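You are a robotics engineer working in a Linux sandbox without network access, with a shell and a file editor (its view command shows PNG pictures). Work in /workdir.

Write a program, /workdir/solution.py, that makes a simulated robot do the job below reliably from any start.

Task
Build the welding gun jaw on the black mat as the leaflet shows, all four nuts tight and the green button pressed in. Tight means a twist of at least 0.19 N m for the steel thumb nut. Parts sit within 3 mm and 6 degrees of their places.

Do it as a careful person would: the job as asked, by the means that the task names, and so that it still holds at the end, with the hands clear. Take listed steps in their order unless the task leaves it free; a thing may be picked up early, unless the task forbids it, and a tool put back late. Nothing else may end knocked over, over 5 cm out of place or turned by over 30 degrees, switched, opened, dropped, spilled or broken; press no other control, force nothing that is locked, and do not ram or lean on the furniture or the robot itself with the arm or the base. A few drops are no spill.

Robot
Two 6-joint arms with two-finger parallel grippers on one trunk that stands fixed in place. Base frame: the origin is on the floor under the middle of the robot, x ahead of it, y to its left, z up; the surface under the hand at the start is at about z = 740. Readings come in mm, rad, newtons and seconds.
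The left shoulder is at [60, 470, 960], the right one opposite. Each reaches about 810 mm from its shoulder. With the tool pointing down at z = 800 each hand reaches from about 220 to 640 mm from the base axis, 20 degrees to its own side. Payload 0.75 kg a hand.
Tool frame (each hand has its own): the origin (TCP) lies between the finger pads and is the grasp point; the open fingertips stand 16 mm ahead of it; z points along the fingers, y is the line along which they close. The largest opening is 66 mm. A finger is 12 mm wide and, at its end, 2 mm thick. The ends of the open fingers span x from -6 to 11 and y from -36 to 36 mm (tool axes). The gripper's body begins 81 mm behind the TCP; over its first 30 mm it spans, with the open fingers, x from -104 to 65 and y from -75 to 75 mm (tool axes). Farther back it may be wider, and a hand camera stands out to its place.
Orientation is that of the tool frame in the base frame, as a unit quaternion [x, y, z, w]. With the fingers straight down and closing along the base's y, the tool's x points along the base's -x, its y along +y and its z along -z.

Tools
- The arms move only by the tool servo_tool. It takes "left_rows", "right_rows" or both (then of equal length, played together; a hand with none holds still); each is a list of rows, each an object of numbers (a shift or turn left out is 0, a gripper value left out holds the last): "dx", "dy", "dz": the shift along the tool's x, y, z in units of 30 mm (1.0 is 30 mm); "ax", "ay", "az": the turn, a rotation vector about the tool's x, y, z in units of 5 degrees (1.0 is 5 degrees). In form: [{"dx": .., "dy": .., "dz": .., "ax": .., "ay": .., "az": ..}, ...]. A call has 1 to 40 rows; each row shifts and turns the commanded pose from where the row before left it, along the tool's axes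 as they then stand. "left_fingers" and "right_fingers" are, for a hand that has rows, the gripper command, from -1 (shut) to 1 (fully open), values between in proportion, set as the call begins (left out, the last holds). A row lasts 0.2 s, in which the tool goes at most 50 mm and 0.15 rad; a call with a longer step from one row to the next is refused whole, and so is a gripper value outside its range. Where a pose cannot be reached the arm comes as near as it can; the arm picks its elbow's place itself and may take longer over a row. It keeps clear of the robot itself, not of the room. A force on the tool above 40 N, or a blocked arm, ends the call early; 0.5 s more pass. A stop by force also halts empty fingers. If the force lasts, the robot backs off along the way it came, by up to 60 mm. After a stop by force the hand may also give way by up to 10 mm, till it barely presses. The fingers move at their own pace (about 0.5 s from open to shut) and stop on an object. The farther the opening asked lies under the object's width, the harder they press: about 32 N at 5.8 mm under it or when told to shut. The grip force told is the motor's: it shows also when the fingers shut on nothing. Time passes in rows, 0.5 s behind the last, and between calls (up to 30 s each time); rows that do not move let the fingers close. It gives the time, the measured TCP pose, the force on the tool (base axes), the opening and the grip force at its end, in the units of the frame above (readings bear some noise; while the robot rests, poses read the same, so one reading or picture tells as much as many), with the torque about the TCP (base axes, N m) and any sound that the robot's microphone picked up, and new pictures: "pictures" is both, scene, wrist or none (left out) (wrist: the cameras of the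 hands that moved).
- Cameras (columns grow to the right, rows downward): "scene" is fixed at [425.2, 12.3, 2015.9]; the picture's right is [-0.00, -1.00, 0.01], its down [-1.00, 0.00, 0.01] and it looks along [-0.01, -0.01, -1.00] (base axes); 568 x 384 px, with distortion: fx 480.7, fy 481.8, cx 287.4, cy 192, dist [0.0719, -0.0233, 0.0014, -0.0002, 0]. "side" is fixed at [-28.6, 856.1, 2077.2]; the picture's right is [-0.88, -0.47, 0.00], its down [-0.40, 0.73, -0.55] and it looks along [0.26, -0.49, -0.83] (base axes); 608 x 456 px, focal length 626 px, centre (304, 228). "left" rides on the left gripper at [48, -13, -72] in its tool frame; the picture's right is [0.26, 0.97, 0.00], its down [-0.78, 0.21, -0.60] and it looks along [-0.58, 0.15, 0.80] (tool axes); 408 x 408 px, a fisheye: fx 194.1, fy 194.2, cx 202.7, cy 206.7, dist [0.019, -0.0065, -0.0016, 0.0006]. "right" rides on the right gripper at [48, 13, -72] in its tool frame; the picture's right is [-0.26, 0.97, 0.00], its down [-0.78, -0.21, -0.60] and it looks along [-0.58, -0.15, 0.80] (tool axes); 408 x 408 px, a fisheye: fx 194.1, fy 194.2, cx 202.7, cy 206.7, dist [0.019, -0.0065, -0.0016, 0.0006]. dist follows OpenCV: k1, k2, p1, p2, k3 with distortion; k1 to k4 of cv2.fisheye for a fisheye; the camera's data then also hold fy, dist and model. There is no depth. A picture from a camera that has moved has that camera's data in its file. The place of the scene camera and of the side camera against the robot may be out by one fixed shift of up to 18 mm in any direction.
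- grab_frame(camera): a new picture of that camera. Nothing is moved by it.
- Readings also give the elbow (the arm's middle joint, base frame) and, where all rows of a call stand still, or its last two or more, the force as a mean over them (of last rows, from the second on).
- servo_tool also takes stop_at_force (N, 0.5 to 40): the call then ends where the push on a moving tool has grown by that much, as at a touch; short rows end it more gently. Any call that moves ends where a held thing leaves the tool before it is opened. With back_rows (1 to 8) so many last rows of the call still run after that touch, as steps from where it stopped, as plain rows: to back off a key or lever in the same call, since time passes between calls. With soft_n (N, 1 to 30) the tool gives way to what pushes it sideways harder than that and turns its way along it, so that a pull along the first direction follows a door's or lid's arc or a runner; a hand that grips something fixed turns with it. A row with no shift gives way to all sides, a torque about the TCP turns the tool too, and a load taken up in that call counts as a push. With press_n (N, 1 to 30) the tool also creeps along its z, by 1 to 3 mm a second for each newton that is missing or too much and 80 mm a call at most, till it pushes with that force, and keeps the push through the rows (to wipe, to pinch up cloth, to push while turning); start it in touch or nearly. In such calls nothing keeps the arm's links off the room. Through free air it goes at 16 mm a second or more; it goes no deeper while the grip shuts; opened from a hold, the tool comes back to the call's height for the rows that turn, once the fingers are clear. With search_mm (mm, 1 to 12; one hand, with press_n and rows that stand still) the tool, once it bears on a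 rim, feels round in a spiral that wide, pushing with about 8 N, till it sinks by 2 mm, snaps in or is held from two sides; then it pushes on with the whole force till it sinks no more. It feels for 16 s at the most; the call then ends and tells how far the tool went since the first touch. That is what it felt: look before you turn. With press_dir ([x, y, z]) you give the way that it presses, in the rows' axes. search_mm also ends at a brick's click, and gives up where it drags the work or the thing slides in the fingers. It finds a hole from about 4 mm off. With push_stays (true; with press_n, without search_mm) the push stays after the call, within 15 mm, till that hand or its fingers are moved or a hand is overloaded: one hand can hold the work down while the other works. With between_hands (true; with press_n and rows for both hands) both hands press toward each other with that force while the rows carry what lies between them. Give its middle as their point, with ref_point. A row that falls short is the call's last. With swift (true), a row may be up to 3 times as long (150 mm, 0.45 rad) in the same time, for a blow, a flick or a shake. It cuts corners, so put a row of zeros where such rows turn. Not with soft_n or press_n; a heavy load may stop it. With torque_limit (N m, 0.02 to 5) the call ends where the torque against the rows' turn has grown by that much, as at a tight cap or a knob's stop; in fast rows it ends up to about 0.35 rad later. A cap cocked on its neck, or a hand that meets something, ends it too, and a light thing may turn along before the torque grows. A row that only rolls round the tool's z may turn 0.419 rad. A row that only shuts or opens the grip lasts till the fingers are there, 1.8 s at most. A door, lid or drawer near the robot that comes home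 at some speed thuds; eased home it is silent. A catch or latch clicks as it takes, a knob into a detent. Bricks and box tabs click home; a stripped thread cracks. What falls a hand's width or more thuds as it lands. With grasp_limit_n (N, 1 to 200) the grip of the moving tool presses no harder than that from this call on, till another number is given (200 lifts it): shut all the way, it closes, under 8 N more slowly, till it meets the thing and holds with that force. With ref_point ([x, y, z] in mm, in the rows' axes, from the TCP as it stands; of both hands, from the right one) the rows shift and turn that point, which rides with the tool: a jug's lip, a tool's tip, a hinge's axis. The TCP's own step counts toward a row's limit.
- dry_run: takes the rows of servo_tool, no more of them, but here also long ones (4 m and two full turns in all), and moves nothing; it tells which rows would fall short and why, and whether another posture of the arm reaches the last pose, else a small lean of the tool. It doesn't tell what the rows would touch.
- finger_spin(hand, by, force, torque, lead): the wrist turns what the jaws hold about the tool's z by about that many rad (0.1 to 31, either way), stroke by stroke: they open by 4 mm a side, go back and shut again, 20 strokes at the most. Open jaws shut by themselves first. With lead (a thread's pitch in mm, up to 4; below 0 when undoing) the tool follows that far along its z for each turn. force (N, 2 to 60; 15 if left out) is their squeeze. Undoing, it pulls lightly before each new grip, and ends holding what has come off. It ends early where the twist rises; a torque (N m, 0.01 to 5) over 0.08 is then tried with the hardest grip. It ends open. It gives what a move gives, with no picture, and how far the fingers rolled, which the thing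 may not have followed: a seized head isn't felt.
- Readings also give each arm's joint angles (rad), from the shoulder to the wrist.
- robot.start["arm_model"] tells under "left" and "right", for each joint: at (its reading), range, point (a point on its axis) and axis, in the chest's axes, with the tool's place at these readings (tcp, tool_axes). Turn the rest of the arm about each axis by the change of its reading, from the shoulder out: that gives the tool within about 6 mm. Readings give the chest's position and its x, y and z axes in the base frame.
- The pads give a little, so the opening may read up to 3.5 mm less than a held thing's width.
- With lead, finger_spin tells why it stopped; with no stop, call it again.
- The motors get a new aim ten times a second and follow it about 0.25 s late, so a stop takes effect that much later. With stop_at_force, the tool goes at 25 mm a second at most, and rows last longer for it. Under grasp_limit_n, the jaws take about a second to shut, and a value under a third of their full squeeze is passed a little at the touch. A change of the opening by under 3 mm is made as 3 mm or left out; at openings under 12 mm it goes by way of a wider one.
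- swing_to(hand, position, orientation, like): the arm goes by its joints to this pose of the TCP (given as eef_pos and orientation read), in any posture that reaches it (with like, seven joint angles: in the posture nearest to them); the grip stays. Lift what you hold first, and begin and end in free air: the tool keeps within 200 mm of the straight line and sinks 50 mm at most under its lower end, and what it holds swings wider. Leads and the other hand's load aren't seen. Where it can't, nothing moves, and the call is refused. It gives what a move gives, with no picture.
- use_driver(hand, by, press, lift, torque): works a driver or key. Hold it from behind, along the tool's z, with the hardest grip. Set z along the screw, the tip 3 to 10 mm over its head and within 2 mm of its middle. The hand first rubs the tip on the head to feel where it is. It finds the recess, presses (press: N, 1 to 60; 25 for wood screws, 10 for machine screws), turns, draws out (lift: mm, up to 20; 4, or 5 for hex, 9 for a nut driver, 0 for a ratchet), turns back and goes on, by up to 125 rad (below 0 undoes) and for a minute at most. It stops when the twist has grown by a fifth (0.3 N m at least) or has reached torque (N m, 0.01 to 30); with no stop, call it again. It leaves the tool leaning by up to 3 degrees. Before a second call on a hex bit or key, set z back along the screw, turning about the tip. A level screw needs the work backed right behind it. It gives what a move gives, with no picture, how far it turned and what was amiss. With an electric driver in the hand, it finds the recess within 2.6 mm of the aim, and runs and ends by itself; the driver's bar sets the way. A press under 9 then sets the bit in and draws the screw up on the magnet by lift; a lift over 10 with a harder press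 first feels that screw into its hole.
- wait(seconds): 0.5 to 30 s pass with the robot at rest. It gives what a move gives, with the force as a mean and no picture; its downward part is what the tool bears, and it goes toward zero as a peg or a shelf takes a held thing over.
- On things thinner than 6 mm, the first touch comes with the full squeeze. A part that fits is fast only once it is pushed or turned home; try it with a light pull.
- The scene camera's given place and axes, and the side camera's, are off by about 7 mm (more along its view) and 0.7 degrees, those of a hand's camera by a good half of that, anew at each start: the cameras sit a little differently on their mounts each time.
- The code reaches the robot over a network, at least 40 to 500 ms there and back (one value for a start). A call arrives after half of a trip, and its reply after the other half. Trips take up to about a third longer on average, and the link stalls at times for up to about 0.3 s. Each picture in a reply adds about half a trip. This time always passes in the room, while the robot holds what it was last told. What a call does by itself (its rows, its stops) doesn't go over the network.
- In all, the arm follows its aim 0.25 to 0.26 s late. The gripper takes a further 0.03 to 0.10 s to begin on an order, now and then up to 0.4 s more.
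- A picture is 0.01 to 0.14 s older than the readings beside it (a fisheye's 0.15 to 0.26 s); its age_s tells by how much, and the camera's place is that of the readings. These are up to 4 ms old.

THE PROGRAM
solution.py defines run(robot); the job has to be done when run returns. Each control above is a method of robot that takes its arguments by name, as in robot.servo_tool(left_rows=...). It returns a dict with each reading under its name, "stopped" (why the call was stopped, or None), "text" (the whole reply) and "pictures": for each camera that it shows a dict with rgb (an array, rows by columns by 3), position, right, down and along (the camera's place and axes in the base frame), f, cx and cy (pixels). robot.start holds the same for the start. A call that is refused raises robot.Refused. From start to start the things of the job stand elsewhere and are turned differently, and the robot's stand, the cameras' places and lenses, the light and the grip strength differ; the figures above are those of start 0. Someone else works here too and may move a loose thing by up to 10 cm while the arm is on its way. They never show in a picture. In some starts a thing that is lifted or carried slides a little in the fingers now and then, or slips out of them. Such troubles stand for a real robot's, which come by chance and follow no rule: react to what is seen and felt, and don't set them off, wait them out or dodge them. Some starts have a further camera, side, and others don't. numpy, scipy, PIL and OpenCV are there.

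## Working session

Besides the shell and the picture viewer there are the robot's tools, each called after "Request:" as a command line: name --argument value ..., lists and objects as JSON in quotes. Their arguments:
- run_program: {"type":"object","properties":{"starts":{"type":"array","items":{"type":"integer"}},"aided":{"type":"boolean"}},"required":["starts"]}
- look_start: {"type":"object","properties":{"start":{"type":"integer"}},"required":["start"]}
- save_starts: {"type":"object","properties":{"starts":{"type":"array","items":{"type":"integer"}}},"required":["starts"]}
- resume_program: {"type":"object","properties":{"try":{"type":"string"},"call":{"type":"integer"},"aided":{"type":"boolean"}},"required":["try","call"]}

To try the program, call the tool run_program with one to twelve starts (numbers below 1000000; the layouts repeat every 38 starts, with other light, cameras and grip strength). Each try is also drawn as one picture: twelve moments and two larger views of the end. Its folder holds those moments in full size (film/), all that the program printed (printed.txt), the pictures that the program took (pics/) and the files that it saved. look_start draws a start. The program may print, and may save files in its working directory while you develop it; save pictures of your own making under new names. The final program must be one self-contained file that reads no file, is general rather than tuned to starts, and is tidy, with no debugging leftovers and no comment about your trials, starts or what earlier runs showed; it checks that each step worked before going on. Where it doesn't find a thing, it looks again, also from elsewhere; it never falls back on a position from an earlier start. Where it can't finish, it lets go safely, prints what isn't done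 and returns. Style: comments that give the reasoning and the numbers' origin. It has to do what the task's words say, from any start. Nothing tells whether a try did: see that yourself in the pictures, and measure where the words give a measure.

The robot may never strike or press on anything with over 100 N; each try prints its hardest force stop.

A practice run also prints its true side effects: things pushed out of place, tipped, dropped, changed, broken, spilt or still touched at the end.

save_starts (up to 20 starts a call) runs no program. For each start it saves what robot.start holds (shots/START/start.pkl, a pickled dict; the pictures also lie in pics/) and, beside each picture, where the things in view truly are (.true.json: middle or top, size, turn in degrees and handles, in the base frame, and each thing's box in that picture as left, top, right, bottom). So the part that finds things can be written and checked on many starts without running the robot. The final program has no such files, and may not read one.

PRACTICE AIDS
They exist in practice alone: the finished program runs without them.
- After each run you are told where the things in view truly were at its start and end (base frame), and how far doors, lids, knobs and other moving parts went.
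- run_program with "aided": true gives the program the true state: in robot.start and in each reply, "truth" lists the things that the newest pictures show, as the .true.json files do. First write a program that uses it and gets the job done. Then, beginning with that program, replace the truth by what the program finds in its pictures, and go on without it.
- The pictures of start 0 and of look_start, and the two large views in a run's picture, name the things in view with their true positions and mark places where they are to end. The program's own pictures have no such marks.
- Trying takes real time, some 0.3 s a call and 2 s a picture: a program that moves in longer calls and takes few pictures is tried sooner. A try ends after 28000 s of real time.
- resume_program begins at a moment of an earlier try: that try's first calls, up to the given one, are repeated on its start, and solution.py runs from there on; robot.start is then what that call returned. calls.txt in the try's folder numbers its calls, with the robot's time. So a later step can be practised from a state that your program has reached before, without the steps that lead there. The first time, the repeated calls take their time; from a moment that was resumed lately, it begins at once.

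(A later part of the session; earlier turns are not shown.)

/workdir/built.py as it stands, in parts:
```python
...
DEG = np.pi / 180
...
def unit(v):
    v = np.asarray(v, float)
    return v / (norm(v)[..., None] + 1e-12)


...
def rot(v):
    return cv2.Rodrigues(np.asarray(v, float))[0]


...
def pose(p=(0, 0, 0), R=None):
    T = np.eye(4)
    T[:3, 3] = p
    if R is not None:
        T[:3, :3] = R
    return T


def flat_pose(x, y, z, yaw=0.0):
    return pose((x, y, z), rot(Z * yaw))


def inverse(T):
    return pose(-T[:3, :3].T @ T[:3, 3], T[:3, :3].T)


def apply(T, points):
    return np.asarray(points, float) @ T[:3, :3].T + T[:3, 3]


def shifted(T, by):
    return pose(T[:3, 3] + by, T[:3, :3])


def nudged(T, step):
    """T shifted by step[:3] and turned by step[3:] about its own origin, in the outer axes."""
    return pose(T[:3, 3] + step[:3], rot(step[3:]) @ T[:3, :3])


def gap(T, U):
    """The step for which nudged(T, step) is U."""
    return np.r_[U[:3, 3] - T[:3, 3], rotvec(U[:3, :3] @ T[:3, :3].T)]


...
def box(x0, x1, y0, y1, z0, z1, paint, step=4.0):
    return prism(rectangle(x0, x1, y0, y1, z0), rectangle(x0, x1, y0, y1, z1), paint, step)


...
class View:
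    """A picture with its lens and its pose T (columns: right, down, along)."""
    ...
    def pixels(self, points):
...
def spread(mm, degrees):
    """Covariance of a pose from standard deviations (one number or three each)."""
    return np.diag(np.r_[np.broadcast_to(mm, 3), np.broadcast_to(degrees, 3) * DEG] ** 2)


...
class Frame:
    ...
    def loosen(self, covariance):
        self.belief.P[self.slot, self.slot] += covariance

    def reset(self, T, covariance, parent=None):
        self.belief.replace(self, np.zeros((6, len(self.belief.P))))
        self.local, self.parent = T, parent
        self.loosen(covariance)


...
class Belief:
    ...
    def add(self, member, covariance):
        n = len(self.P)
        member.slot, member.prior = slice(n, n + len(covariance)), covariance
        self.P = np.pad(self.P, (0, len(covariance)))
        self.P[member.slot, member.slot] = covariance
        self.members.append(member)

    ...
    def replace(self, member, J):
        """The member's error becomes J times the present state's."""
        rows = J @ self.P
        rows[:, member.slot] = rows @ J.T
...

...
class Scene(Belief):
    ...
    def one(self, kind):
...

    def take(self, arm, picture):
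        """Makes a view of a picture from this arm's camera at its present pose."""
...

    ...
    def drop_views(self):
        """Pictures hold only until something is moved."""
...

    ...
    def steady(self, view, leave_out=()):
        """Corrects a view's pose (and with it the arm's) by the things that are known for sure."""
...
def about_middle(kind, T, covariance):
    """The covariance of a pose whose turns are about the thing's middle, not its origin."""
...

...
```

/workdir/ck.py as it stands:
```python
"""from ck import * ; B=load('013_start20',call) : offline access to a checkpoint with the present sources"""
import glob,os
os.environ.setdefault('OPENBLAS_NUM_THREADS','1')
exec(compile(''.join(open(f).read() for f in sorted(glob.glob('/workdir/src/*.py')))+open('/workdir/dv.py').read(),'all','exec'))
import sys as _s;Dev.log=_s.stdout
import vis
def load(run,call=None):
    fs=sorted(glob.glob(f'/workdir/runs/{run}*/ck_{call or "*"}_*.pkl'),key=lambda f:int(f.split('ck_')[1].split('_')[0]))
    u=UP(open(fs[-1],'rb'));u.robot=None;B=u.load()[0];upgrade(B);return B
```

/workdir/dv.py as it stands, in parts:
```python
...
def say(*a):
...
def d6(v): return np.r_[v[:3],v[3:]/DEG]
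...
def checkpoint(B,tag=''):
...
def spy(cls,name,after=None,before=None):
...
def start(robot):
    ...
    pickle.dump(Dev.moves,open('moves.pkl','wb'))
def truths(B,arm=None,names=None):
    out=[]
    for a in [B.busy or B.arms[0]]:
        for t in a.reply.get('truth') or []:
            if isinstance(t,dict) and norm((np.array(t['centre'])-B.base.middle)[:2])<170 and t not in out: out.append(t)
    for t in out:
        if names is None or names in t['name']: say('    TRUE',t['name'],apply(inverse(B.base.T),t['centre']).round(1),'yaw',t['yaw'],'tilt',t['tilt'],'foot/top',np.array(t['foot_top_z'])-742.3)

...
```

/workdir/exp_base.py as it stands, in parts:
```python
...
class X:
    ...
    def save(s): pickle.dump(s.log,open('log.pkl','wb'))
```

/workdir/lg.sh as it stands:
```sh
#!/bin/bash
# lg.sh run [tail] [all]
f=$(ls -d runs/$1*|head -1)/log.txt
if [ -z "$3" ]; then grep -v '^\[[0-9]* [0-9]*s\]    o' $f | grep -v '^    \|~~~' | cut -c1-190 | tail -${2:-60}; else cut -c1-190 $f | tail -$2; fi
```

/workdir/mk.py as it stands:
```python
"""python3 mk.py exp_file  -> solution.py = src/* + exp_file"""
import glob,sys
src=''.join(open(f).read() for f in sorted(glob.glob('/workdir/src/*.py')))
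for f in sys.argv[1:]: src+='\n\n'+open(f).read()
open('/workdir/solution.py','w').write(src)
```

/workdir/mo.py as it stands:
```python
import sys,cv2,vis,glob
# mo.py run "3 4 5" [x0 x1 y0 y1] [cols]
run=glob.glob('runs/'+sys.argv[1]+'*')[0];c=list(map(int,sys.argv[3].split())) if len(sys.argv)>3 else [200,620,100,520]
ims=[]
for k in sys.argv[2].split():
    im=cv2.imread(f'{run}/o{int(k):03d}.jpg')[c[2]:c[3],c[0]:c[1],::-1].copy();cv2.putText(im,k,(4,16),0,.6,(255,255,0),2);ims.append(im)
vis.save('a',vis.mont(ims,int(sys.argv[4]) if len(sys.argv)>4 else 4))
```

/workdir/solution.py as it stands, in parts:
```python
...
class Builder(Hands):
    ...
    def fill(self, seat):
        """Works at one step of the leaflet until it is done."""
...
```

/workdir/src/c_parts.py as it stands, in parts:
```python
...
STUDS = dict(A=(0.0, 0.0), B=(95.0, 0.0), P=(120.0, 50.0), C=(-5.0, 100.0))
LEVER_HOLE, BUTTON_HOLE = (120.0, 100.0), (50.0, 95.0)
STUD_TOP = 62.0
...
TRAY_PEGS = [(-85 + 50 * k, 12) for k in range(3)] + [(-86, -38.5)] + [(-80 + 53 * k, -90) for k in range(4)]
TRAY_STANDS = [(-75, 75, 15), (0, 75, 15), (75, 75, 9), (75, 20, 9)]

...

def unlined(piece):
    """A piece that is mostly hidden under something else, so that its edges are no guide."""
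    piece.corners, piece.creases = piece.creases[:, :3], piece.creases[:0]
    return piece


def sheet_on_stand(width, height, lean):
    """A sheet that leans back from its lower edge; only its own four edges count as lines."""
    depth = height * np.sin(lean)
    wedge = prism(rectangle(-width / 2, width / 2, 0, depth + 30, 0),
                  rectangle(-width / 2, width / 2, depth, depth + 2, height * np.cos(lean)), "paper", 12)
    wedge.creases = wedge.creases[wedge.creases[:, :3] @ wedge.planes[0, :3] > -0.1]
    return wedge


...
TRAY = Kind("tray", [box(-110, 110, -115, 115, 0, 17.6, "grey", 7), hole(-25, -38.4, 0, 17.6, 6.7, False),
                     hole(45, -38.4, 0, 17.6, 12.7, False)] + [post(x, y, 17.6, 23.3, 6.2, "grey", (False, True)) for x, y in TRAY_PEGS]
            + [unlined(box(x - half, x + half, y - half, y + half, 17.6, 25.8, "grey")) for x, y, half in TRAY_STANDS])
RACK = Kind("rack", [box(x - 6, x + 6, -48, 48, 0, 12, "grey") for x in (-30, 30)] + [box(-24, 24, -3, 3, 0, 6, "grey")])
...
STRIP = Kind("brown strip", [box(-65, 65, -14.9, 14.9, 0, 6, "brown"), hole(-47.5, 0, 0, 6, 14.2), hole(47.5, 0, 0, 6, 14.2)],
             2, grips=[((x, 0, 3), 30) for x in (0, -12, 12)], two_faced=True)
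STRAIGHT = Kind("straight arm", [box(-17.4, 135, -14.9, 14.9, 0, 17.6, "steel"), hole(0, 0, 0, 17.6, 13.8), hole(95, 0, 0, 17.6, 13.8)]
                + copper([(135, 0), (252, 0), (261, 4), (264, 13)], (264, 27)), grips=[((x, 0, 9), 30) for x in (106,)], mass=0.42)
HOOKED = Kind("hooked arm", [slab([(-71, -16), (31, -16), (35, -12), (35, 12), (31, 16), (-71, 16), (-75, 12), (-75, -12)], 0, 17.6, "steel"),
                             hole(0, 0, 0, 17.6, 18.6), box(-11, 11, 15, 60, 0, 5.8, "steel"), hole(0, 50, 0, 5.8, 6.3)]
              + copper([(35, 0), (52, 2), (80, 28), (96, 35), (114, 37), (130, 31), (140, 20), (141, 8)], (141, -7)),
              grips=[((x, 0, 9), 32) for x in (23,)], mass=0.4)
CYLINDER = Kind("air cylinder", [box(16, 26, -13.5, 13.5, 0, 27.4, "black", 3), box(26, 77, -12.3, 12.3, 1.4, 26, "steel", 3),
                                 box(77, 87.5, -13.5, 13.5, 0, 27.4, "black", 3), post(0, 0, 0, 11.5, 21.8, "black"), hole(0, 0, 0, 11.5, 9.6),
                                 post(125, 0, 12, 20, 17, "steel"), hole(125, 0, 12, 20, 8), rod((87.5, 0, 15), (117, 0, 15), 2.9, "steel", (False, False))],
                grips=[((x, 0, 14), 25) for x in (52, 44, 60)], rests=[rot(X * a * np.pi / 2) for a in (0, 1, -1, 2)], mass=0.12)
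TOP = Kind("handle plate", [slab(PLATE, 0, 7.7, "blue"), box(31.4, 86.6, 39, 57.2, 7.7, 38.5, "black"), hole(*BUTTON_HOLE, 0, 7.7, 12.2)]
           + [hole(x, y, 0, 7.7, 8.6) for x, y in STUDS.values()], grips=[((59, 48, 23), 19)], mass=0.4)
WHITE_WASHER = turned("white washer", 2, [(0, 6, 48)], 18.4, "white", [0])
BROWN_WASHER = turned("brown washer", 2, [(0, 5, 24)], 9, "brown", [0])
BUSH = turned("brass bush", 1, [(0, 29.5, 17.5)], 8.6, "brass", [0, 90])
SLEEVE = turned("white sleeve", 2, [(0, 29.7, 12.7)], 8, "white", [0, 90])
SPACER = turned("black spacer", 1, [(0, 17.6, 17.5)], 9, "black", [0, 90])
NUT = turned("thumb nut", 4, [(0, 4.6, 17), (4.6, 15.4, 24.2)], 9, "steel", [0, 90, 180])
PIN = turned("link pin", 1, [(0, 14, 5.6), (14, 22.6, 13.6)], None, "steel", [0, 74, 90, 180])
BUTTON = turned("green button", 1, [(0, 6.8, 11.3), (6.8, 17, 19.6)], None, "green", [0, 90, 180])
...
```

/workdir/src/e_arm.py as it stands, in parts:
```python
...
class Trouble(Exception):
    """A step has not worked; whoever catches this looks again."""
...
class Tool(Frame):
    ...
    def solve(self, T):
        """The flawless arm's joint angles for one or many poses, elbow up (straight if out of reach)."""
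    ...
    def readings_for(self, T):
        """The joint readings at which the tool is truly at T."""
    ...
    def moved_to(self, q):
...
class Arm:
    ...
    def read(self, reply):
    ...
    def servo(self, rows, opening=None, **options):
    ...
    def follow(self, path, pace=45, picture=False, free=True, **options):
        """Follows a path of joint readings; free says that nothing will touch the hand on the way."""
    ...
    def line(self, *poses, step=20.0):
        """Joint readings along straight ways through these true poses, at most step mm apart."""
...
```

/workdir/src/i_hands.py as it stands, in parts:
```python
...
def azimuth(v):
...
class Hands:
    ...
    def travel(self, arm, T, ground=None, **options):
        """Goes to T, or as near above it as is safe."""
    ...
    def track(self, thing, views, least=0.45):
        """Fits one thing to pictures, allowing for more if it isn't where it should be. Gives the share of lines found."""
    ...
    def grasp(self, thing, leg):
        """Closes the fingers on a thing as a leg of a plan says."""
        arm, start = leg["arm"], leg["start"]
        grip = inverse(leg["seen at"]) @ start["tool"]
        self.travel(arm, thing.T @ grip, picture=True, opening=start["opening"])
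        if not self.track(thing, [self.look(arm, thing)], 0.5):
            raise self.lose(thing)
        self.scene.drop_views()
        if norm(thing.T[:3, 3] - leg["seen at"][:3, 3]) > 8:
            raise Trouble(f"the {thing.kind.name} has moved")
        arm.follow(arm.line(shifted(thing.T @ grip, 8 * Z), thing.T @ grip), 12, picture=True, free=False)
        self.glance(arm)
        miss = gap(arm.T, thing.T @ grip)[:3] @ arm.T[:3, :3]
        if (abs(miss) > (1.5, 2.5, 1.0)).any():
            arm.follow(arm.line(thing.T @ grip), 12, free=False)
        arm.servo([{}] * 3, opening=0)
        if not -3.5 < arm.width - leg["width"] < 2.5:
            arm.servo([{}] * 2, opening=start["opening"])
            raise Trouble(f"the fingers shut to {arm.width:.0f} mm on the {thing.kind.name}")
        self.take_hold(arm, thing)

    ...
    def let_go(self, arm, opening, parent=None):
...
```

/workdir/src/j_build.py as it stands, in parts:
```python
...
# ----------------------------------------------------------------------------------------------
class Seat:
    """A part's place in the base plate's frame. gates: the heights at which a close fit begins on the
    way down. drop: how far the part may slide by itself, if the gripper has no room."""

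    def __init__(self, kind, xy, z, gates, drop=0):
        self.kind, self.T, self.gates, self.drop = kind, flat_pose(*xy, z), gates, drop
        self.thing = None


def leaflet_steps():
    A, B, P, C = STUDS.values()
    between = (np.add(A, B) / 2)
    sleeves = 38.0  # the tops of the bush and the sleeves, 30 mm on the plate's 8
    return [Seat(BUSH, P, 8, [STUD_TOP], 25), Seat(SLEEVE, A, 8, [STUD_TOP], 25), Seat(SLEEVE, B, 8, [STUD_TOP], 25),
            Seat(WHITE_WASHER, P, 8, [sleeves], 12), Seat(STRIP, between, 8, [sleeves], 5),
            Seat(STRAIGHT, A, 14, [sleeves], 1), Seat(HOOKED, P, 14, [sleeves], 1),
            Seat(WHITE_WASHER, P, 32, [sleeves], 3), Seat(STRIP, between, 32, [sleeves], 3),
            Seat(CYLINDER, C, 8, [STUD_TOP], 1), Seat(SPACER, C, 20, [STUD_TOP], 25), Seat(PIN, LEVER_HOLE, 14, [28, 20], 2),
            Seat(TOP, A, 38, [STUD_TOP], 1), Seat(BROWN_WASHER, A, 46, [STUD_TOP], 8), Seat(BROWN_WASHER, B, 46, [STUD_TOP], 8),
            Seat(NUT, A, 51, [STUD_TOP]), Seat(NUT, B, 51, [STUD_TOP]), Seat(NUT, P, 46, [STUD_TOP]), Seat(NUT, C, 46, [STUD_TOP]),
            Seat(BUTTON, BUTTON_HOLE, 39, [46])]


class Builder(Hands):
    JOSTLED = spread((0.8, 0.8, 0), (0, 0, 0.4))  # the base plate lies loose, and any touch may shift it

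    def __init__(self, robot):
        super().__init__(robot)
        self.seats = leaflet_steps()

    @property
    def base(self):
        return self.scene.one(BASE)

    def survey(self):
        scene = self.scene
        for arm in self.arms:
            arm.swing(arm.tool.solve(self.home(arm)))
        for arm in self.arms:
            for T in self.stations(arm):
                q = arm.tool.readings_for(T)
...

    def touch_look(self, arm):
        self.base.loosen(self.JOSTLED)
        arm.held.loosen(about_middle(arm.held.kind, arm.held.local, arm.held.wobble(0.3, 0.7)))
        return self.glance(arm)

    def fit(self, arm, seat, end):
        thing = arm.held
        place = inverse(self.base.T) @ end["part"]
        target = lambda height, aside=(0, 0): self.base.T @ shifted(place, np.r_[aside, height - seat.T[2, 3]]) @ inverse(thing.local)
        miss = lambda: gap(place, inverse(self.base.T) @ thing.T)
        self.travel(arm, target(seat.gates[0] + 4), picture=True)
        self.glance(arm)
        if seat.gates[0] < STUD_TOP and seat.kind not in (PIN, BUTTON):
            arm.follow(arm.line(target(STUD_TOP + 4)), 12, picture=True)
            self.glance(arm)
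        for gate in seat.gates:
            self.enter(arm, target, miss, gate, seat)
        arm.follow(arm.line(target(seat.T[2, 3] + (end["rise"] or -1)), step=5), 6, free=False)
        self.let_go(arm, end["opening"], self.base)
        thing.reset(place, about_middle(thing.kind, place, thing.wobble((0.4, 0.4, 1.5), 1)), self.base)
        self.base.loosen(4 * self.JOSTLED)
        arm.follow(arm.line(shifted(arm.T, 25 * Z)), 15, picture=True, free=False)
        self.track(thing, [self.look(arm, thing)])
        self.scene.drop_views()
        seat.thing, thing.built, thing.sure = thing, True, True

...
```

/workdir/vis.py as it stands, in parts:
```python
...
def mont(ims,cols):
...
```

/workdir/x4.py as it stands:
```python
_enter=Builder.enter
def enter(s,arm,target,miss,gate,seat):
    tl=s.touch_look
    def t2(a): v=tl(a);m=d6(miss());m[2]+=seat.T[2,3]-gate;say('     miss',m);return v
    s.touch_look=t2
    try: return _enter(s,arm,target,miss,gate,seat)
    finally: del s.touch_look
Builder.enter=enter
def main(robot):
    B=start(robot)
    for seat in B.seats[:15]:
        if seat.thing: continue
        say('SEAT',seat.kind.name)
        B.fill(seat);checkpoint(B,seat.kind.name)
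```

```bash
cd /workdir; python3 - <<'E'
p='src/j_build.py';s=open(p).read()
a=s.index('class Seat:');b=s.index('class Builder')
s=s[:a]+'''class Seat:
    """A part's place in the base plate's frame. gates: the heights at which a close fit begins on the way
    down. drop: how far the part may slide by itself, if the gripper has no room. tipped: how it lies
    until the handle plate holds it down."""

    def __init__(self, kind, xy, z, gates, drop=0, tipped=None):
        self.kind, self.T, self.gates, self.drop, self.tipped = kind, flat_pose(*xy, z), gates, drop, tipped
        self.thing = None


def tipping(edge, towards, degrees):
    """The motion of something that tips over an edge of what it lies on."""
    return pose(edge, rot(unit(np.cross(Z, towards)) * degrees * DEG)) @ pose(-np.array(edge))


def leaflet_steps():
    A, B, P, C = STUDS.values()
    between = np.add(A, B) / 2
    sleeves = 38.0  # the tops of the bush and the sleeves, 30 mm on the plate's 8
    # Both arms are heavier at their tubes, and tip as far as their holes' play or the mat lets them.
    straight, hooked = tipping((112.5, 0, 14), X, 3), tipping((142, 59, 14), (0.92, 0.38, 0), 7)
    return [Seat(BUSH, P, 8, [STUD_TOP], 25), Seat(SLEEVE, A, 8, [STUD_TOP], 25), Seat(SLEEVE, B, 8, [STUD_TOP], 25),
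            Seat(WHITE_WASHER, P, 8, [sleeves], 12), Seat(STRIP, between, 8, [sleeves], 5),
            Seat(STRAIGHT, A, 14, [sleeves], 1, straight), Seat(HOOKED, P, 14, [sleeves], 1, hooked),
            Seat(WHITE_WASHER, P, 32, [sleeves], 3, hooked), Seat(STRIP, between, 32, [sleeves], 2, straight),
            Seat(CYLINDER, C, 8, [STUD_TOP], 1), Seat(SPACER, C, 20, [STUD_TOP], 25), Seat(PIN, LEVER_HOLE, 14, [28, 20], 2),
            Seat(TOP, A, 38, [STUD_TOP], 1), Seat(BROWN_WASHER, A, 46, [STUD_TOP], 8), Seat(BROWN_WASHER, B, 46, [STUD_TOP], 8),
            Seat(NUT, A, 51, [STUD_TOP]), Seat(NUT, B, 51, [STUD_TOP]), Seat(NUT, P, 46, [STUD_TOP]), Seat(NUT, C, 46, [STUD_TOP]),
            Seat(BUTTON, BUTTON_HOLE, 39, [46])]


class Fitting:
    """Brings a held part down to its seat."""

    def __init__(self, builder, arm, seat, end):
        self.builder, self.arm, self.seat, self.end, self.base, self.thing = builder, arm, seat, end, builder.base, arm.held
        self.twin = inverse(self.base.T @ seat.T) @ end["part"]  # which of its look-alikes the part is held as
        self.gate = seat.gates[0]
        self.grip = self.thing.local

    @property
    def place(self):
        """Where the part belongs, in the base plate's frame. The rod's eye and the pin go where the lever truly is."""
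        T, scene = self.seat.T, self.builder.scene
        lever = lambda: apply(scene.one(HOOKED).local, (0, 50, 6))
        if self.seat.kind is CYLINDER:
            T = T @ flat_pose(0, 0, 0, azimuth(lever() - T[:3, 3]))
        if self.seat.kind is PIN:
            T = flat_pose(*(lever() if self.gate < 25 else apply(scene.one(CYLINDER).local, (125, 0, 20)))[:2], T[2, 3])
        return T @ self.twin

    @property
    def miss(self):
        return gap(self.place, inverse(self.base.T) @ self.thing.T)

    @property
    def height(self):
        """Of the part's lowest face, at the hole that is nearest to the fingers."""
        return self.seat.T[2, 3] + (apply(inverse(self.base.T) @ self.thing.T, self.key) - apply(self.place, self.key))[2]

    @property
    def key(self):
        return np.array({STRAIGHT: (95, 0, 0), TOP: (55, 45, 0)}.get(self.seat.kind, (0, 0, 0)), float)

    def target(self, height, aside=(0, 0), turn=0):
        """The tool's pose for the part at this height. If a touch has tilted it in the pads, the tool doesn't follow."""
        wanted = self.base.T @ shifted(self.place, np.r_[aside, height - self.seat.T[2, 3]]) @ flat_pose(0, 0, 0, turn)
        tool = wanted @ inverse(self.grip)
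        tool = nudged(tool, gap(tool @ self.thing.local, wanted) * (0, 0, 0, 0, 0, not self.seat.kind.profile))
        return shifted(tool, apply(wanted, self.key) - apply(tool @ self.thing.local, self.key))

    def look(self, touched=True):
        arm, thing, scene = self.arm, self.thing, self.builder.scene
        thing.loosen(about_middle(thing.kind, thing.local, thing.wobble(0.3, 0.7)))
        if touched:
            self.base.loosen(Builder.JOSTLED)
        view = self.builder.look(arm)
        for kind in {CYLINDER: (HOOKED,), PIN: (HOOKED, CYLINDER)}.get(thing.kind, ()):
            scene.one(kind).loosen(spread(0.2, (0.3, 0.3, 0.3 + 0.5 * touched)))
            self.builder.track(scene.one(kind), [view])
        scene.drop_views()
        if not touched:
            self.grip = thing.local

    def go(self, *heights, step=20.0, pace=8, touched=True):
        self.arm.follow(self.arm.line(*map(self.target, heights), step=step), pace, picture=True, free=not touched)
        self.look(touched)

    def wobble(self, height):
        """Rubs the part round on the rim in a spiral, turning it a little to and fro, so that it drops in."""
        turns = np.arange(14) * np.pi / 4
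        circle = np.minimum(1 + turns / 2, 3)[:, None] * np.c_[np.cos(turns), np.sin(turns)]
        twists = np.sin(1.5 * turns) * (0.8 * DEG if self.seat.kind in (STRIP, STRAIGHT, TOP) else 0)
        poses = [self.target(height, aside, twist) for aside, twist in zip(circle, twists)] + [self.target(height)]
        self.arm.follow([self.arm.tool.readings_for(T) for T in poses], picture=True, free=False)
        self.look()

    def approach(self):
        self.builder.travel(self.arm, self.target(self.gate + 4), picture=True)
        self.look(False)
        if self.gate < STUD_TOP and self.seat.kind not in (PIN, BUTTON):
            self.go(STUD_TOP + 5, pace=12, touched=False)

    def enter(self, gate):
        """Gets the part past the rim at a gate."""
        self.gate = gate
        for attempt in range(8):
            self.go(*(gate + above for above in ((9, 3) if gate == self.seat.gates[0] else (2,))), touched=gate != self.seat.gates[0])
            self.go(gate - 5, step=2, pace=3)
            if self.height > gate - 2.2:
                self.wobble(gate - 4)
            if self.height <= gate - 2.2:
                return
        raise Trouble(f"the {self.seat.kind.name} does not go on")

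    def lower(self):
        goal = self.seat.T[2, 3] + self.end["rise"]
        for attempt in range(4):
            if self.height < goal + 1.5:
                return
            self.wobble(max(self.height - 5, goal - 2)) if attempt % 2 else self.go(goal - 1, step=5, pace=6)


'''+s[b:]
a=s.index('    def touch_look')
s=s[:a]+'''    def fit(self, arm, seat, end):
        fitting = Fitting(self, arm, seat, end)
        fitting.approach()
        for gate in seat.gates:
            fitting.enter(gate)
        fitting.lower()
        place = fitting.place if seat.tipped is None else seat.tipped @ fitting.place
        thing = self.let_go(arm, end["opening"], self.base)
        thing.reset(place, about_middle(thing.kind, place, thing.wobble((0.4, 0.4, 1.5), 1 if seat.tipped is None else 1.5)), self.base)
        self.base.loosen(4 * self.JOSTLED)
        arm.follow(arm.line(shifted(arm.T, 25 * Z)), 15, picture=True, free=False)
        self.track(thing, [self.look(arm, thing)])
        self.scene.drop_views()
        seat.thing, thing.built, thing.sure = thing, True, seat.tipped is None and seat.kind not in (CYLINDER, PIN)
'''
open(p,'w').write(s)
p='dv.py';s=open(p).read()
a=s.index('_enter=Builder.enter');b=s.index('def truths')
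s=s[:a]+'''spy(Fitting,'look',lambda s,r,dt,*a:say(f'     gate {s.gate} h {s.height:.1f} miss',d6(s.miss)[[0,1,3,4,5]]))
spy(Fitting,'wobble',None,lambda s,h:say('     wobble'))
'''+s[b:]
open(p,'w').write(s)
E
python3 mk.py dv.py x4.py
```

```text
Traceback (most recent call last):
  File "<stdin>", line 145, in <module>
ValueError: substring not found
```

Request:
resume_program --try "016_start1" --call 98 --aided true

```text
start 1: the program crashed; ended at 314 s after 0 calls; force stops 0; side effects: none; picture: runs/019_start1/film.png
truly, at the start (base frame, mm): brown insulating strip middle [294.0, -340.0, 755.0], turned -86.0 degrees; white insulating sleeve middle [248.0, 92.0, 755.0], turned -121.0 degrees; white thrust washer middle [530.0, 337.0, 769.0], turned -90.0 degrees; brown insulating washer middle [530.0, 187.0, 768.0], turned -90.0 degrees; brown insulating strip middle [352.0, -336.0, 755.0], turned -86.0 degrees; white insulating sleeve middle [362.0, 170.0, 773.0], turned 4.0 degrees; white thrust washer middle [530.0, 262.0, 769.0], turned -90.0 degrees; brown insulating washer middle [475.0, 187.0, 768.0], turned -90.0 degrees; straight copper arm middle [293.0, -88.0, 749.0], turned -85.0 degrees; brass pivot bush middle [602.0, 365.0, 755.0], turned 129.0 degrees; hooked copper arm middle [280.0, 257.0, 749.0], turned -90.0 degrees; small air cylinder middle [416.0, -351.0, 754.0], turned -103.0 degrees; steel link pin middle [584.0, -32.0, 751.0], turned 41.0 degrees; black spacer middle [222.0, 237.0, 749.0], turned 93.0 degrees; blue handle plate middle [604.0, -393.0, 760.0], turned -52.0 degrees; green trigger button middle [614.0, 205.0, 749.0], turned 109.0 degrees
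truly, at the end (base frame, mm): brown insulating strip middle [294.0, -340.0, 755.0], turned -86.0 degrees; white insulating sleeve middle [405.0, -24.0, 766.0], turned -113.0 degrees; white thrust washer middle [530.0, 337.0, 769.0], turned -90.0 degrees; brown insulating washer middle [530.0, 187.0, 768.0], turned -90.0 degrees; brown insulating strip middle [406.0, 24.0, 754.0], turned 89.0 degrees; white insulating sleeve middle [406.0, 71.0, 766.0], turned 22.0 degrees; white thrust washer middle [454.0, -49.0, 754.0], turned -166.0 degrees; brown insulating washer middle [475.0, 187.0, 768.0], turned -90.0 degrees; straight copper arm middle [293.0, -88.0, 749.0], turned -85.0 degrees; brass pivot bush middle [454.0, -49.0, 766.0], turned 111.0 degrees; hooked copper arm middle [280.0, 257.0, 749.0], turned -90.0 degrees; small air cylinder middle [416.0, -351.0, 754.0], turned -103.0 degrees; steel link pin middle [584.0, -32.0, 751.0], turned 41.0 degrees; black spacer middle [222.0, 237.0, 749.0], turned 93.0 degrees; blue handle plate middle [604.0, -393.0, 760.0], turned -52.0 degrees; green trigger button middle [614.0, 205.0, 749.0], turned 109.0 degrees
Traceback (most recent call last):
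  File "solution.py", line 2420, in <module>
    _enter=Builder.enter
           ^^^^^^^^^^^^^
AttributeError: type object 'Builder' has no attribute 'enter'
```

```bash
cd /workdir; ./lg.sh 019 150 | grep -v "plan\|CHECK\|confirm"
```

```text
grep: runs/019_start1/log.txt: No such file or directory
```

```bash
cd /workdir; grep -n "_enter\|def truths\|def upgrade" dv.py; sed -n '/^_enter/,$p' dv.py
```

```text
90:def truths(B,arm=None,names=None):
98:def upgrade(B):
```

```bash
cd /workdir; sed -n '76,110p' dv.py | cut -c1-160; grep -n "_enter" *.py src/*.py | cut -c1-100
```

```text
    if len(path): Dev.moves.append(dict(side=s.side,path=np.array(path),q=s.q,cmd=s.tool.solve(s.aim),lean=s.lean.copy(),f=s.force,free=k.get('free',True),held=
Dev.moves=[]
spy(Arm,'follow',_follow)
spy(Builder,'fit',lambda s,r,dt,a,seat,end:seat.thing and say('  RESULT',seat.thing.local[:3,3]-seat.T[:3,3],'tilt',(np.arccos(min(1,abs(seat.thing.local[2,2]))
spy(Hands,'search',lambda s,r,dt,*a:say('  found',r.kind.name,r.middle.round()),lambda s,k,near=None:say('  SEARCH',k.name,near))
def start(robot):
    robot=Counted(robot);B=restore(robot)
    if B is None:
        B=Builder(robot);B.survey();say([(t.kind.name.split()[-1],t.middle.round().tolist()) for t in B.scene.things],'LACK',[k.name for k in B.scene.lacking(MO
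    Dev.B=B;return B
def run(robot):
    try: main(robot)
    except Exception: say(traceback.format_exc());print(traceback.format_exc()[-200:]);Dev.B and checkpoint(Dev.B,'fail')
    pickle.dump(Dev.moves,open('moves.pkl','wb'))
def truths(B,arm=None,names=None):
    out=[]
    for a in [B.busy or B.arms[0]]:
        for t in a.reply.get('truth') or []:
            if isinstance(t,dict) and norm((np.array(t['centre'])-B.base.middle)[:2])<170 and t not in out: out.append(t)
    for t in out:
        if names is None or names in t['name']: say('    TRUE',t['name'],apply(inverse(B.base.T),t['centre']).round(1),'yaw',t['yaw'],'tilt',t['tilt'],'foot/top

def upgrade(B):
    for a in B.arms: a.tool.__dict__.setdefault('payload',0.)
    for old,new in zip(B.seats,leaflet_steps()):
        t=old.thing;old.__dict__.update(new.__dict__);old.thing=t
spy(Builder,'fit',lambda s,r,dt,a,seat,end:truths(s,names=seat.kind.name.split()[-1] if seat.kind not in(STRAIGHT,HOOKED) else seat.kind.name.split()[0]))
solution.py:2420:_enter=Builder.enter
solution.py:2425:    try: return _enter(s,arm,target,miss,gate,seat)
x4.py:1:_enter=Builder.enter
x4.py:6:    try: return _enter(s,arm,target,miss,gate,seat)
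```

```bash
cd /workdir; cat >> dv.py <<'E'
spy(Fitting,'look',lambda s,r,dt,*a:say(f'     gate {s.gate} h {s.height:.1f} miss',d6(s.miss)[[0,1,3,4,5]]))
spy(Fitting,'wobble',None,lambda s,h:say('     wobble'))
E
cat > x4.py <<'E'
def main(robot):
    B=start(robot)
    for seat in B.seats[:15]:
        if seat.thing: continue
        say('SEAT',seat.kind.name)
        B.fill(seat);checkpoint(B,seat.kind.name)
E
cat > mk.py <<'E'
"""python3 mk.py exp_file  -> solution.py = src/* + exp_file"""
import glob,sys,runpy
src=''.join(open(f).read() for f in sorted(glob.glob('/workdir/src/*.py')))
for f in sys.argv[1:]: src+='\n\n'+open(f).read()
open('/workdir/solution.py','w').write(src)
runpy.run_path('/workdir/solution.py')['run'];print('built')
E
python3 mk.py dv.py x4.py; python3 -m pyflakes solution.py 2>&1 | head
```

```text
built
python3.13: No module named pyflakes
```

Request:
resume_program --try "016_start1" --call 98 --aided true

```text
start 1: the program ran to its end; ended at 535 s after 76 calls; force stops 0; side effects: none; picture: runs/020_start1/film.png
truly, at the start (base frame, mm): brown insulating strip middle [294.0, -340.0, 755.0], turned -86.0 degrees; white insulating sleeve middle [248.0, 92.0, 755.0], turned -121.0 degrees; white thrust washer middle [530.0, 337.0, 769.0], turned -90.0 degrees; brown insulating washer middle [530.0, 187.0, 768.0], turned -90.0 degrees; brown insulating strip middle [352.0, -336.0, 755.0], turned -86.0 degrees; white insulating sleeve middle [362.0, 170.0, 773.0], turned 4.0 degrees; white thrust washer middle [530.0, 262.0, 769.0], turned -90.0 degrees; brown insulating washer middle [475.0, 187.0, 768.0], turned -90.0 degrees; straight copper arm middle [293.0, -88.0, 749.0], turned -85.0 degrees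; brass pivot bush middle [602.0, 365.0, 755.0], turned 129.0 degrees; hooked copper arm middle [280.0, 257.0, 749.0], turned -90.0 degrees; small air cylinder middle [416.0, -351.0, 754.0], turned -103.0 degrees; steel link pin middle [584.0, -32.0, 751.0], turned 41.0 degrees; black spacer middle [222.0, 237.0, 749.0], turned 93.0 degrees; blue handle plate middle [604.0, -393.0, 760.0], turned -52.0 degrees; green trigger button middle [614.0, 205.0, 749.0], turned 109.0 degrees
truly, at the end (base frame, mm): brown insulating strip middle [294.0, -340.0, 755.0], turned -86.0 degrees; white thrust washer middle [531.0, 337.0, 769.0], turned -90.0 degrees; brown insulating washer middle [531.0, 187.0, 768.0], turned -90.0 degrees; brown insulating strip middle [406.0, 24.0, 754.0], turned 90.0 degrees; brown insulating washer middle [476.0, 187.0, 768.0], turned -90.0 degrees; straight copper arm middle [411.0, -57.0, 764.0], turned -90.0 degrees; brass pivot bush middle [454.0, -50.0, 766.0], turned 106.0 degrees; hooked copper arm middle [478.0, -87.0, 763.0], turned -89.0 degrees; small air cylinder middle [416.0, -351.0, 754.0], turned -103.0 degrees; steel link pin middle [584.0, -32.0, 751.0], turned 41.0 degrees; black spacer middle [222.0, 237.0, 749.0], turned 93.0 degrees; blue handle plate middle [604.0, -393.0, 760.0], turned -52.0 degrees; green trigger button middle [614.0, 205.0, 749.0], turned 109.0 degrees; steel thumb nut middle [304.0, 95.0, 748.0], turned -78.0 degrees; steel thumb nut middle [549.0, 405.0, 748.0], turned 35.0 degrees; steel thumb nut middle [316.0, 351.0, 748.0], turned 67.0 degrees
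^^^^^
  File "solution.py", line 2050, in grasp
    raise Trouble(f"the fingers shut to {arm.width:.0f} mm on the {thing.kind.name}")
<run_path>.Trouble: the fingers shut to 64 mm on the white washer
```

```bash
cd /workdir; ./lg.sh 020 150 | grep -v "plan\|CHECK\|confirm"
```

```text
[98 0s] restored /workdir/runs/016_start1/ck_98_314.0.pkl 0.023999999999999896
[98 0s] SEAT straight arm
[104 330s]   hold w29.8 mid [24.78 -4.31 16.04]
[106 336s]      gate 38.0 h 80.1 miss [-1.79  0.81  0.52  0.08  0.15]
[107 338s]      gate 38.0 h 68.0 miss [-0.81  0.74  0.3   0.11  0.02]
[108 340s]      gate 38.0 h 43.0 miss [ 0.4  -0.05  0.04  0.04  0.  ]
[109 342s]      gate 38.0 h 30.6 miss [ 1.24 -0.89 -0.48 -0.26  0.02]
[110 344s]      gate 38.0 h 15.6 miss [ 0.61 -0.75 -0.8  -0.3  -0.18]
[112 348s]   RESULT [ 0.18 -0.22 11.08] tilt 5.1 base [403.07  74.68] -89.8
[112 348s]     TRUE straight copper arm [131.7   7.5  21.2] yaw -90.0 tilt 5 foot/top [-2.3 46.7]
[112 348s] SEAT hooked arm
[121 377s]   hold w23.5 mid [ 3.73 -0.   10.24]
[133 409s]   hold w23.5 mid [ 4.42 -0.   11.19]
[143 436s]   hold w31.7 mid [-9.89 22.01 14.2 ]
[156 483s]   hold w31.7 mid [-10.26  22.    11.86]
[159 497s]      gate 38.0 h 79.3 miss [-2.94  0.15  0.28 -0.12 -0.16]
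[160 499s]      gate 38.0 h 67.5 miss [ 0.08  0.79  0.05 -0.05 -0.37]
[161 501s]      gate 38.0 h 41.2 miss [ 0.56  0.57  0.02  0.11 -0.17]
[162 503s]      gate 38.0 h 33.5 miss [ 0.32 -2.09  0.07  0.13 -0.46]
[163 506s]      gate 38.0 h 14.8 miss [ 0.31  0.24 -0.12  0.15  0.12]
[165 509s]   RESULT [-0.61 -0.63  2.82] tilt 6.4 base [402.51  73.79] -89.3
[165 509s]     TRUE hooked copper arm [161.8  73.4  20.2] yaw -89.0 tilt 6 foot/top [-3.3 45.7]
[165 509s] SEAT white washer
[174 535s] Traceback (most recent call last):
  File "solution.py", line 2402, in run
  File "solution.py", line 2427, in main
  File "solution.py", line 2294, in fill
  File "solution.py", line 2274, in carry
  File "solution.py", line 2050, in grasp
<run_path>.Trouble: the fingers shut to 64 mm on the white washer
```

```bash
cd /workdir; ./lg.sh 020 26 all | head -14; ls runs/020_start1/o*.jpg | tail -1; python3 mo.py 020 "$(ls runs/020_start1/o*.jpg | tail -3 | sed 's/.*o0*\([0-9]*\).jpg/\1/' | tr '\n' ' ')" "100 720 20 620" 3; tail -6 runs/020_start1/calls.txt
```

```text
[165 509s] CHECKPOINT hooked arm
[165 509s] SEAT white washer
[168 520s]    o44 l 0.87 s1.3 n1 F[-4.9   1.19  0.99] w65.8 z829 cpu0.0
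[169 524s]    o45 l 0.78 s1.2 n1 F[ 2.55 -0.46 -1.97] w65.8 z825 cpu0.0
[169 524s]   confirm True [527. 342. 768.] [('washer', 179, 0.87, 0)] cpu0.4
[169 524s]   plan left cost 1.64 tilt 22 q6 90 open 64 rise 0.0  -> GOAL [454. -46. 775.] tilt 23 q6 9 open 64 rise 1.9  cpu0.1
[170 530s]    o46 l 0.82 s1.5 n3 F[-4.43  0.11  1.73] w65.8 z808 cpu0.0
[171 532s]    o47 l 0.84 s1.5 n4 F[0.62 0.33 1.64] w65.8 z782 cpu0.0
[174 535s] Traceback (most recent call last):
  File "solution.py", line 2402, in run
    try: main(robot)
         ~~~~^^^^^^^
  File "solution.py", line 2427, in main
    B.fill(seat);checkpoint(B,seat.kind.name)
runs/020_start1/o047.jpg
169 523.9 s servo_tool
170 529.6 s servo_tool
171 531.6 s servo_tool
172 532.8 s servo_tool
173 534.2 s servo_tool
174 535.4 s servo_tool
```

View /workdir/v/a.png

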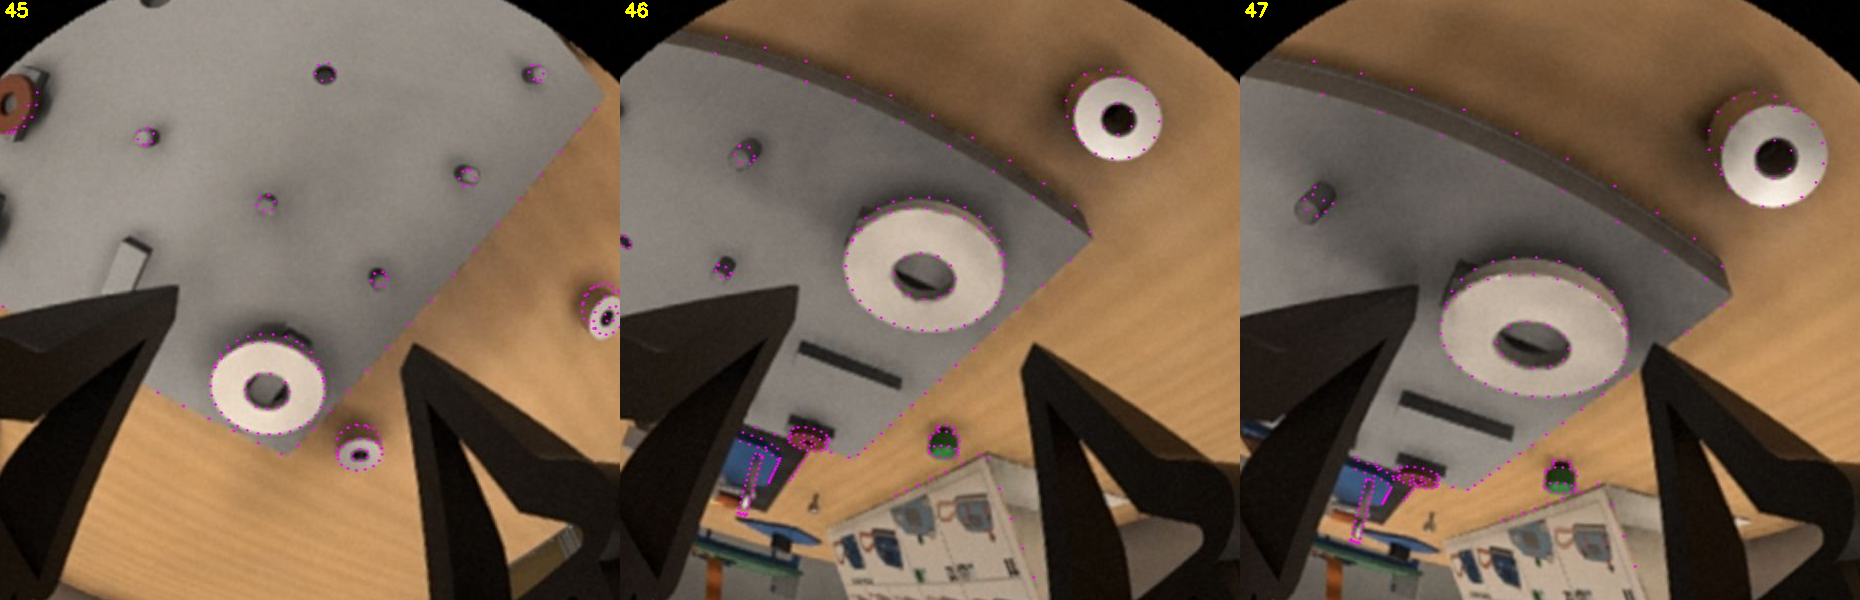

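```bash
cd /workdir; ls runs/020_start1/pics | tail -6; cat > t28.py <<'E'
from ck import *
import json
B=load('020_start1');arm=B.arms[0];S=B.scene
fs=sorted(glob.glob('runs/020_start1/pics/*left.json'))
ims=[]
for f in fs[-4:-1]:
    j=json.load(open(f));j['rgb']=cv2.imread(f[:-4]+'png')[...,::-1].copy()
    if 'f' not in j: print(j.keys())
    v=View(j);T=v.told@inverse(arm.lens_box);arm.tool.moved_to(arm.tool.solve(T))
    v=S.take(arm,j);S.steady(v);tr=S.one(TRAY).T
    g=np.stack(np.broadcast_arrays(np.arange(-110,110,.25)[None,:],np.arange(115,-10,-.25)[:,None],25.8),-1)
    im=cv2.remap(v.rgb,v.pixels(apply(tr,g)).astype(np.float32),None,cv2.INTER_CUBIC)
    for x in range(-100,110,10): im[::4,int((x+110)*4)]=(255,255,0) if x%50 else (255,0,0)
    for y in range(0,115,10): im[int((115-y)*4),::4]=(255,255,0) if y%50 else (255,0,0)
    ims.append(im)
vis.save('a',vis.mont(ims,2))
E
python3 t28.py
```

```text
209_left.json
209_left.png
210_left.json
210_left.png
211_left.json
211_left.png
```

View /workdir/v/a.png

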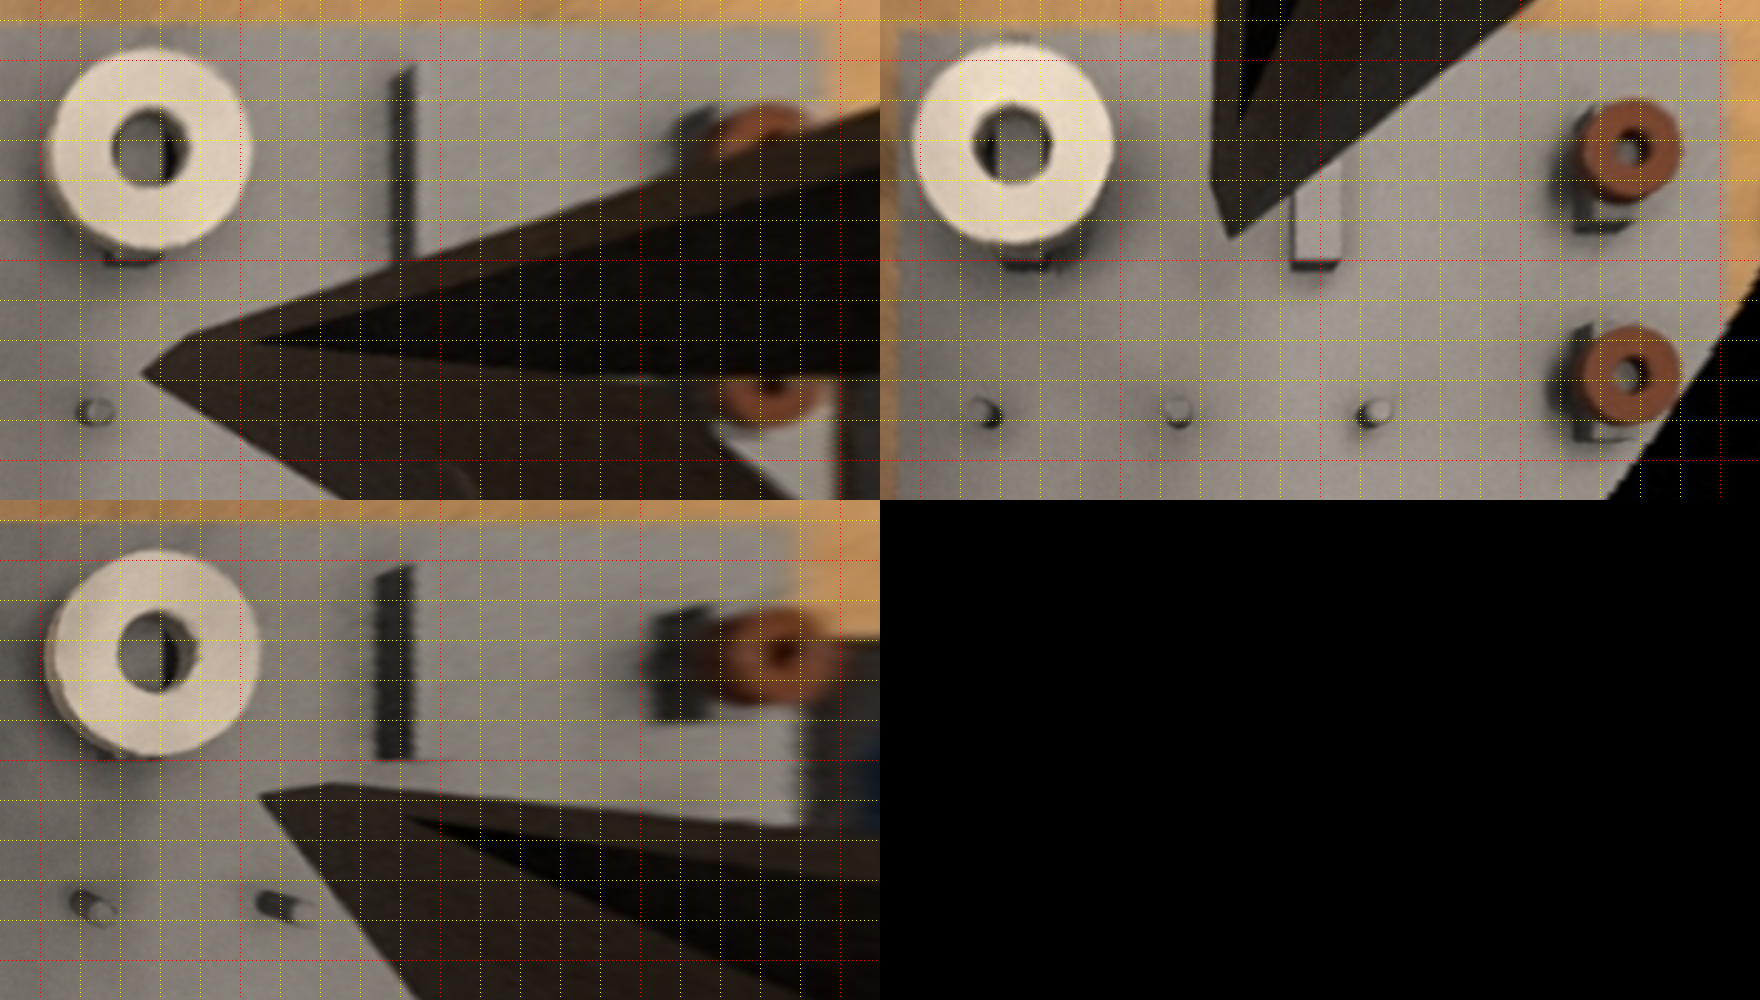

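```bash
cd /workdir; python3 - <<'E'
p='src/c_parts.py';s=open(p).read()
s=s.replace("TRAY_STANDS = [(-75, 75, 15), (0, 75, 15), (75, 75, 9), (75, 20, 9)]","TRAY_STANDS = [(-75, 75, 25), (0, 75, 25), (75, 75, 15), (75, 20, 15)]  # bars: middle and half length")
s=s.replace('unlined(box(x - half, x + half, y - half, y + half, 17.6, 25.8, "grey"))','box(x - 6, x + 6, y - half, y + half, 17.6, 25.8, "grey")')
a=s.index('def unlined');b=s.index('def sheet_on_stand');s=s[:a]+s[b:]
open(p,'w').write(s)
p='src/i_hands.py';s=open(p).read()
s=s.replace('''            arm.servo([{}] * 2, opening=start["opening"])
            raise Trouble(f"the fingers shut to {arm.width:.0f} mm on the {thing.kind.name}")''','''            trouble = Trouble(f"the fingers shut to {arm.width:.0f} mm on the {thing.kind.name}")
            arm.servo([{}] * 2, opening=start["opening"])
            raise trouble''')
open(p,'w').write(s)
p='src/j_build.py';s=open(p).read()
s=s.replace("tipping((112.5, 0, 14), X, 3)","tipping((112.5, 0, 14), X, 4)")
open(p,'w').write(s)
E
python3 mk.py dv.py x4.py
```

```text
built
```

Request:
resume_program --try "020_start1" --call 165 --aided true

```text
start 1: the program ran to its end; ended at 577 s after 22 calls; force stops 0; side effects: none; picture: runs/021_start1/film.png
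truly, at the start (base frame, mm): brown insulating strip middle [294.0, -340.0, 755.0], turned -86.0 degrees; white insulating sleeve middle [248.0, 92.0, 755.0], turned -121.0 degrees; white thrust washer middle [530.0, 337.0, 769.0], turned -90.0 degrees; brown insulating washer middle [530.0, 187.0, 768.0], turned -90.0 degrees; brown insulating strip middle [352.0, -336.0, 755.0], turned -86.0 degrees; white insulating sleeve middle [362.0, 170.0, 773.0], turned 4.0 degrees; white thrust washer middle [530.0, 262.0, 769.0], turned -90.0 degrees; brown insulating washer middle [475.0, 187.0, 768.0], turned -90.0 degrees; straight copper arm middle [293.0, -88.0, 749.0], turned -85.0 degrees; brass pivot bush middle [602.0, 365.0, 755.0], turned 129.0 degrees; hooked copper arm middle [280.0, 257.0, 749.0], turned -90.0 degrees; small air cylinder middle [416.0, -351.0, 754.0], turned -103.0 degrees; steel link pin middle [584.0, -32.0, 751.0], turned 41.0 degrees; black spacer middle [222.0, 237.0, 749.0], turned 93.0 degrees; blue handle plate middle [604.0, -393.0, 760.0], turned -52.0 degrees; green trigger button middle [614.0, 205.0, 749.0], turned 109.0 degrees
truly, at the end (base frame, mm): brown insulating strip middle [294.0, -340.0, 755.0], turned -86.0 degrees; white insulating sleeve middle [405.0, -24.0, 766.0], turned -113.0 degrees; white thrust washer middle [455.0, -50.0, 780.0], turned 165.0 degrees; brown insulating washer middle [530.0, 187.0, 768.0], turned -90.0 degrees; brown insulating strip middle [406.0, 24.0, 754.0], turned 90.0 degrees; white thrust washer middle [454.0, -49.0, 754.0], turned -165.0 degrees; brown insulating washer middle [475.0, 187.0, 768.0], turned -90.0 degrees; straight copper arm middle [411.0, -57.0, 764.0],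 turned -90.0 degrees; brass pivot bush middle [454.0, -49.0, 766.0], turned 106.0 degrees; hooked copper arm middle [477.0, -87.0, 763.0], turned -89.0 degrees; small air cylinder middle [416.0, -351.0, 754.0], turned -103.0 degrees; steel link pin middle [584.0, -32.0, 751.0], turned 41.0 degrees; black spacer middle [222.0, 237.0, 749.0], turned 93.0 degrees; blue handle plate middle [604.0, -393.0, 760.0], turned -52.0 degrees; green trigger button middle [614.0, 205.0, 749.0], turned 109.0 degrees; steel thumb nut middle [304.0, 95.0, 748.0], turned -78.0 degrees
^^^^^^^^^^^^^^^^^^^^^^^^^^^^^
  File "solution.py", line 2264, in carry
    raise Trouble(f"there is no way to move the {thing.kind.name}")
<run_path>.Trouble: there is no way to move the brown strip
```

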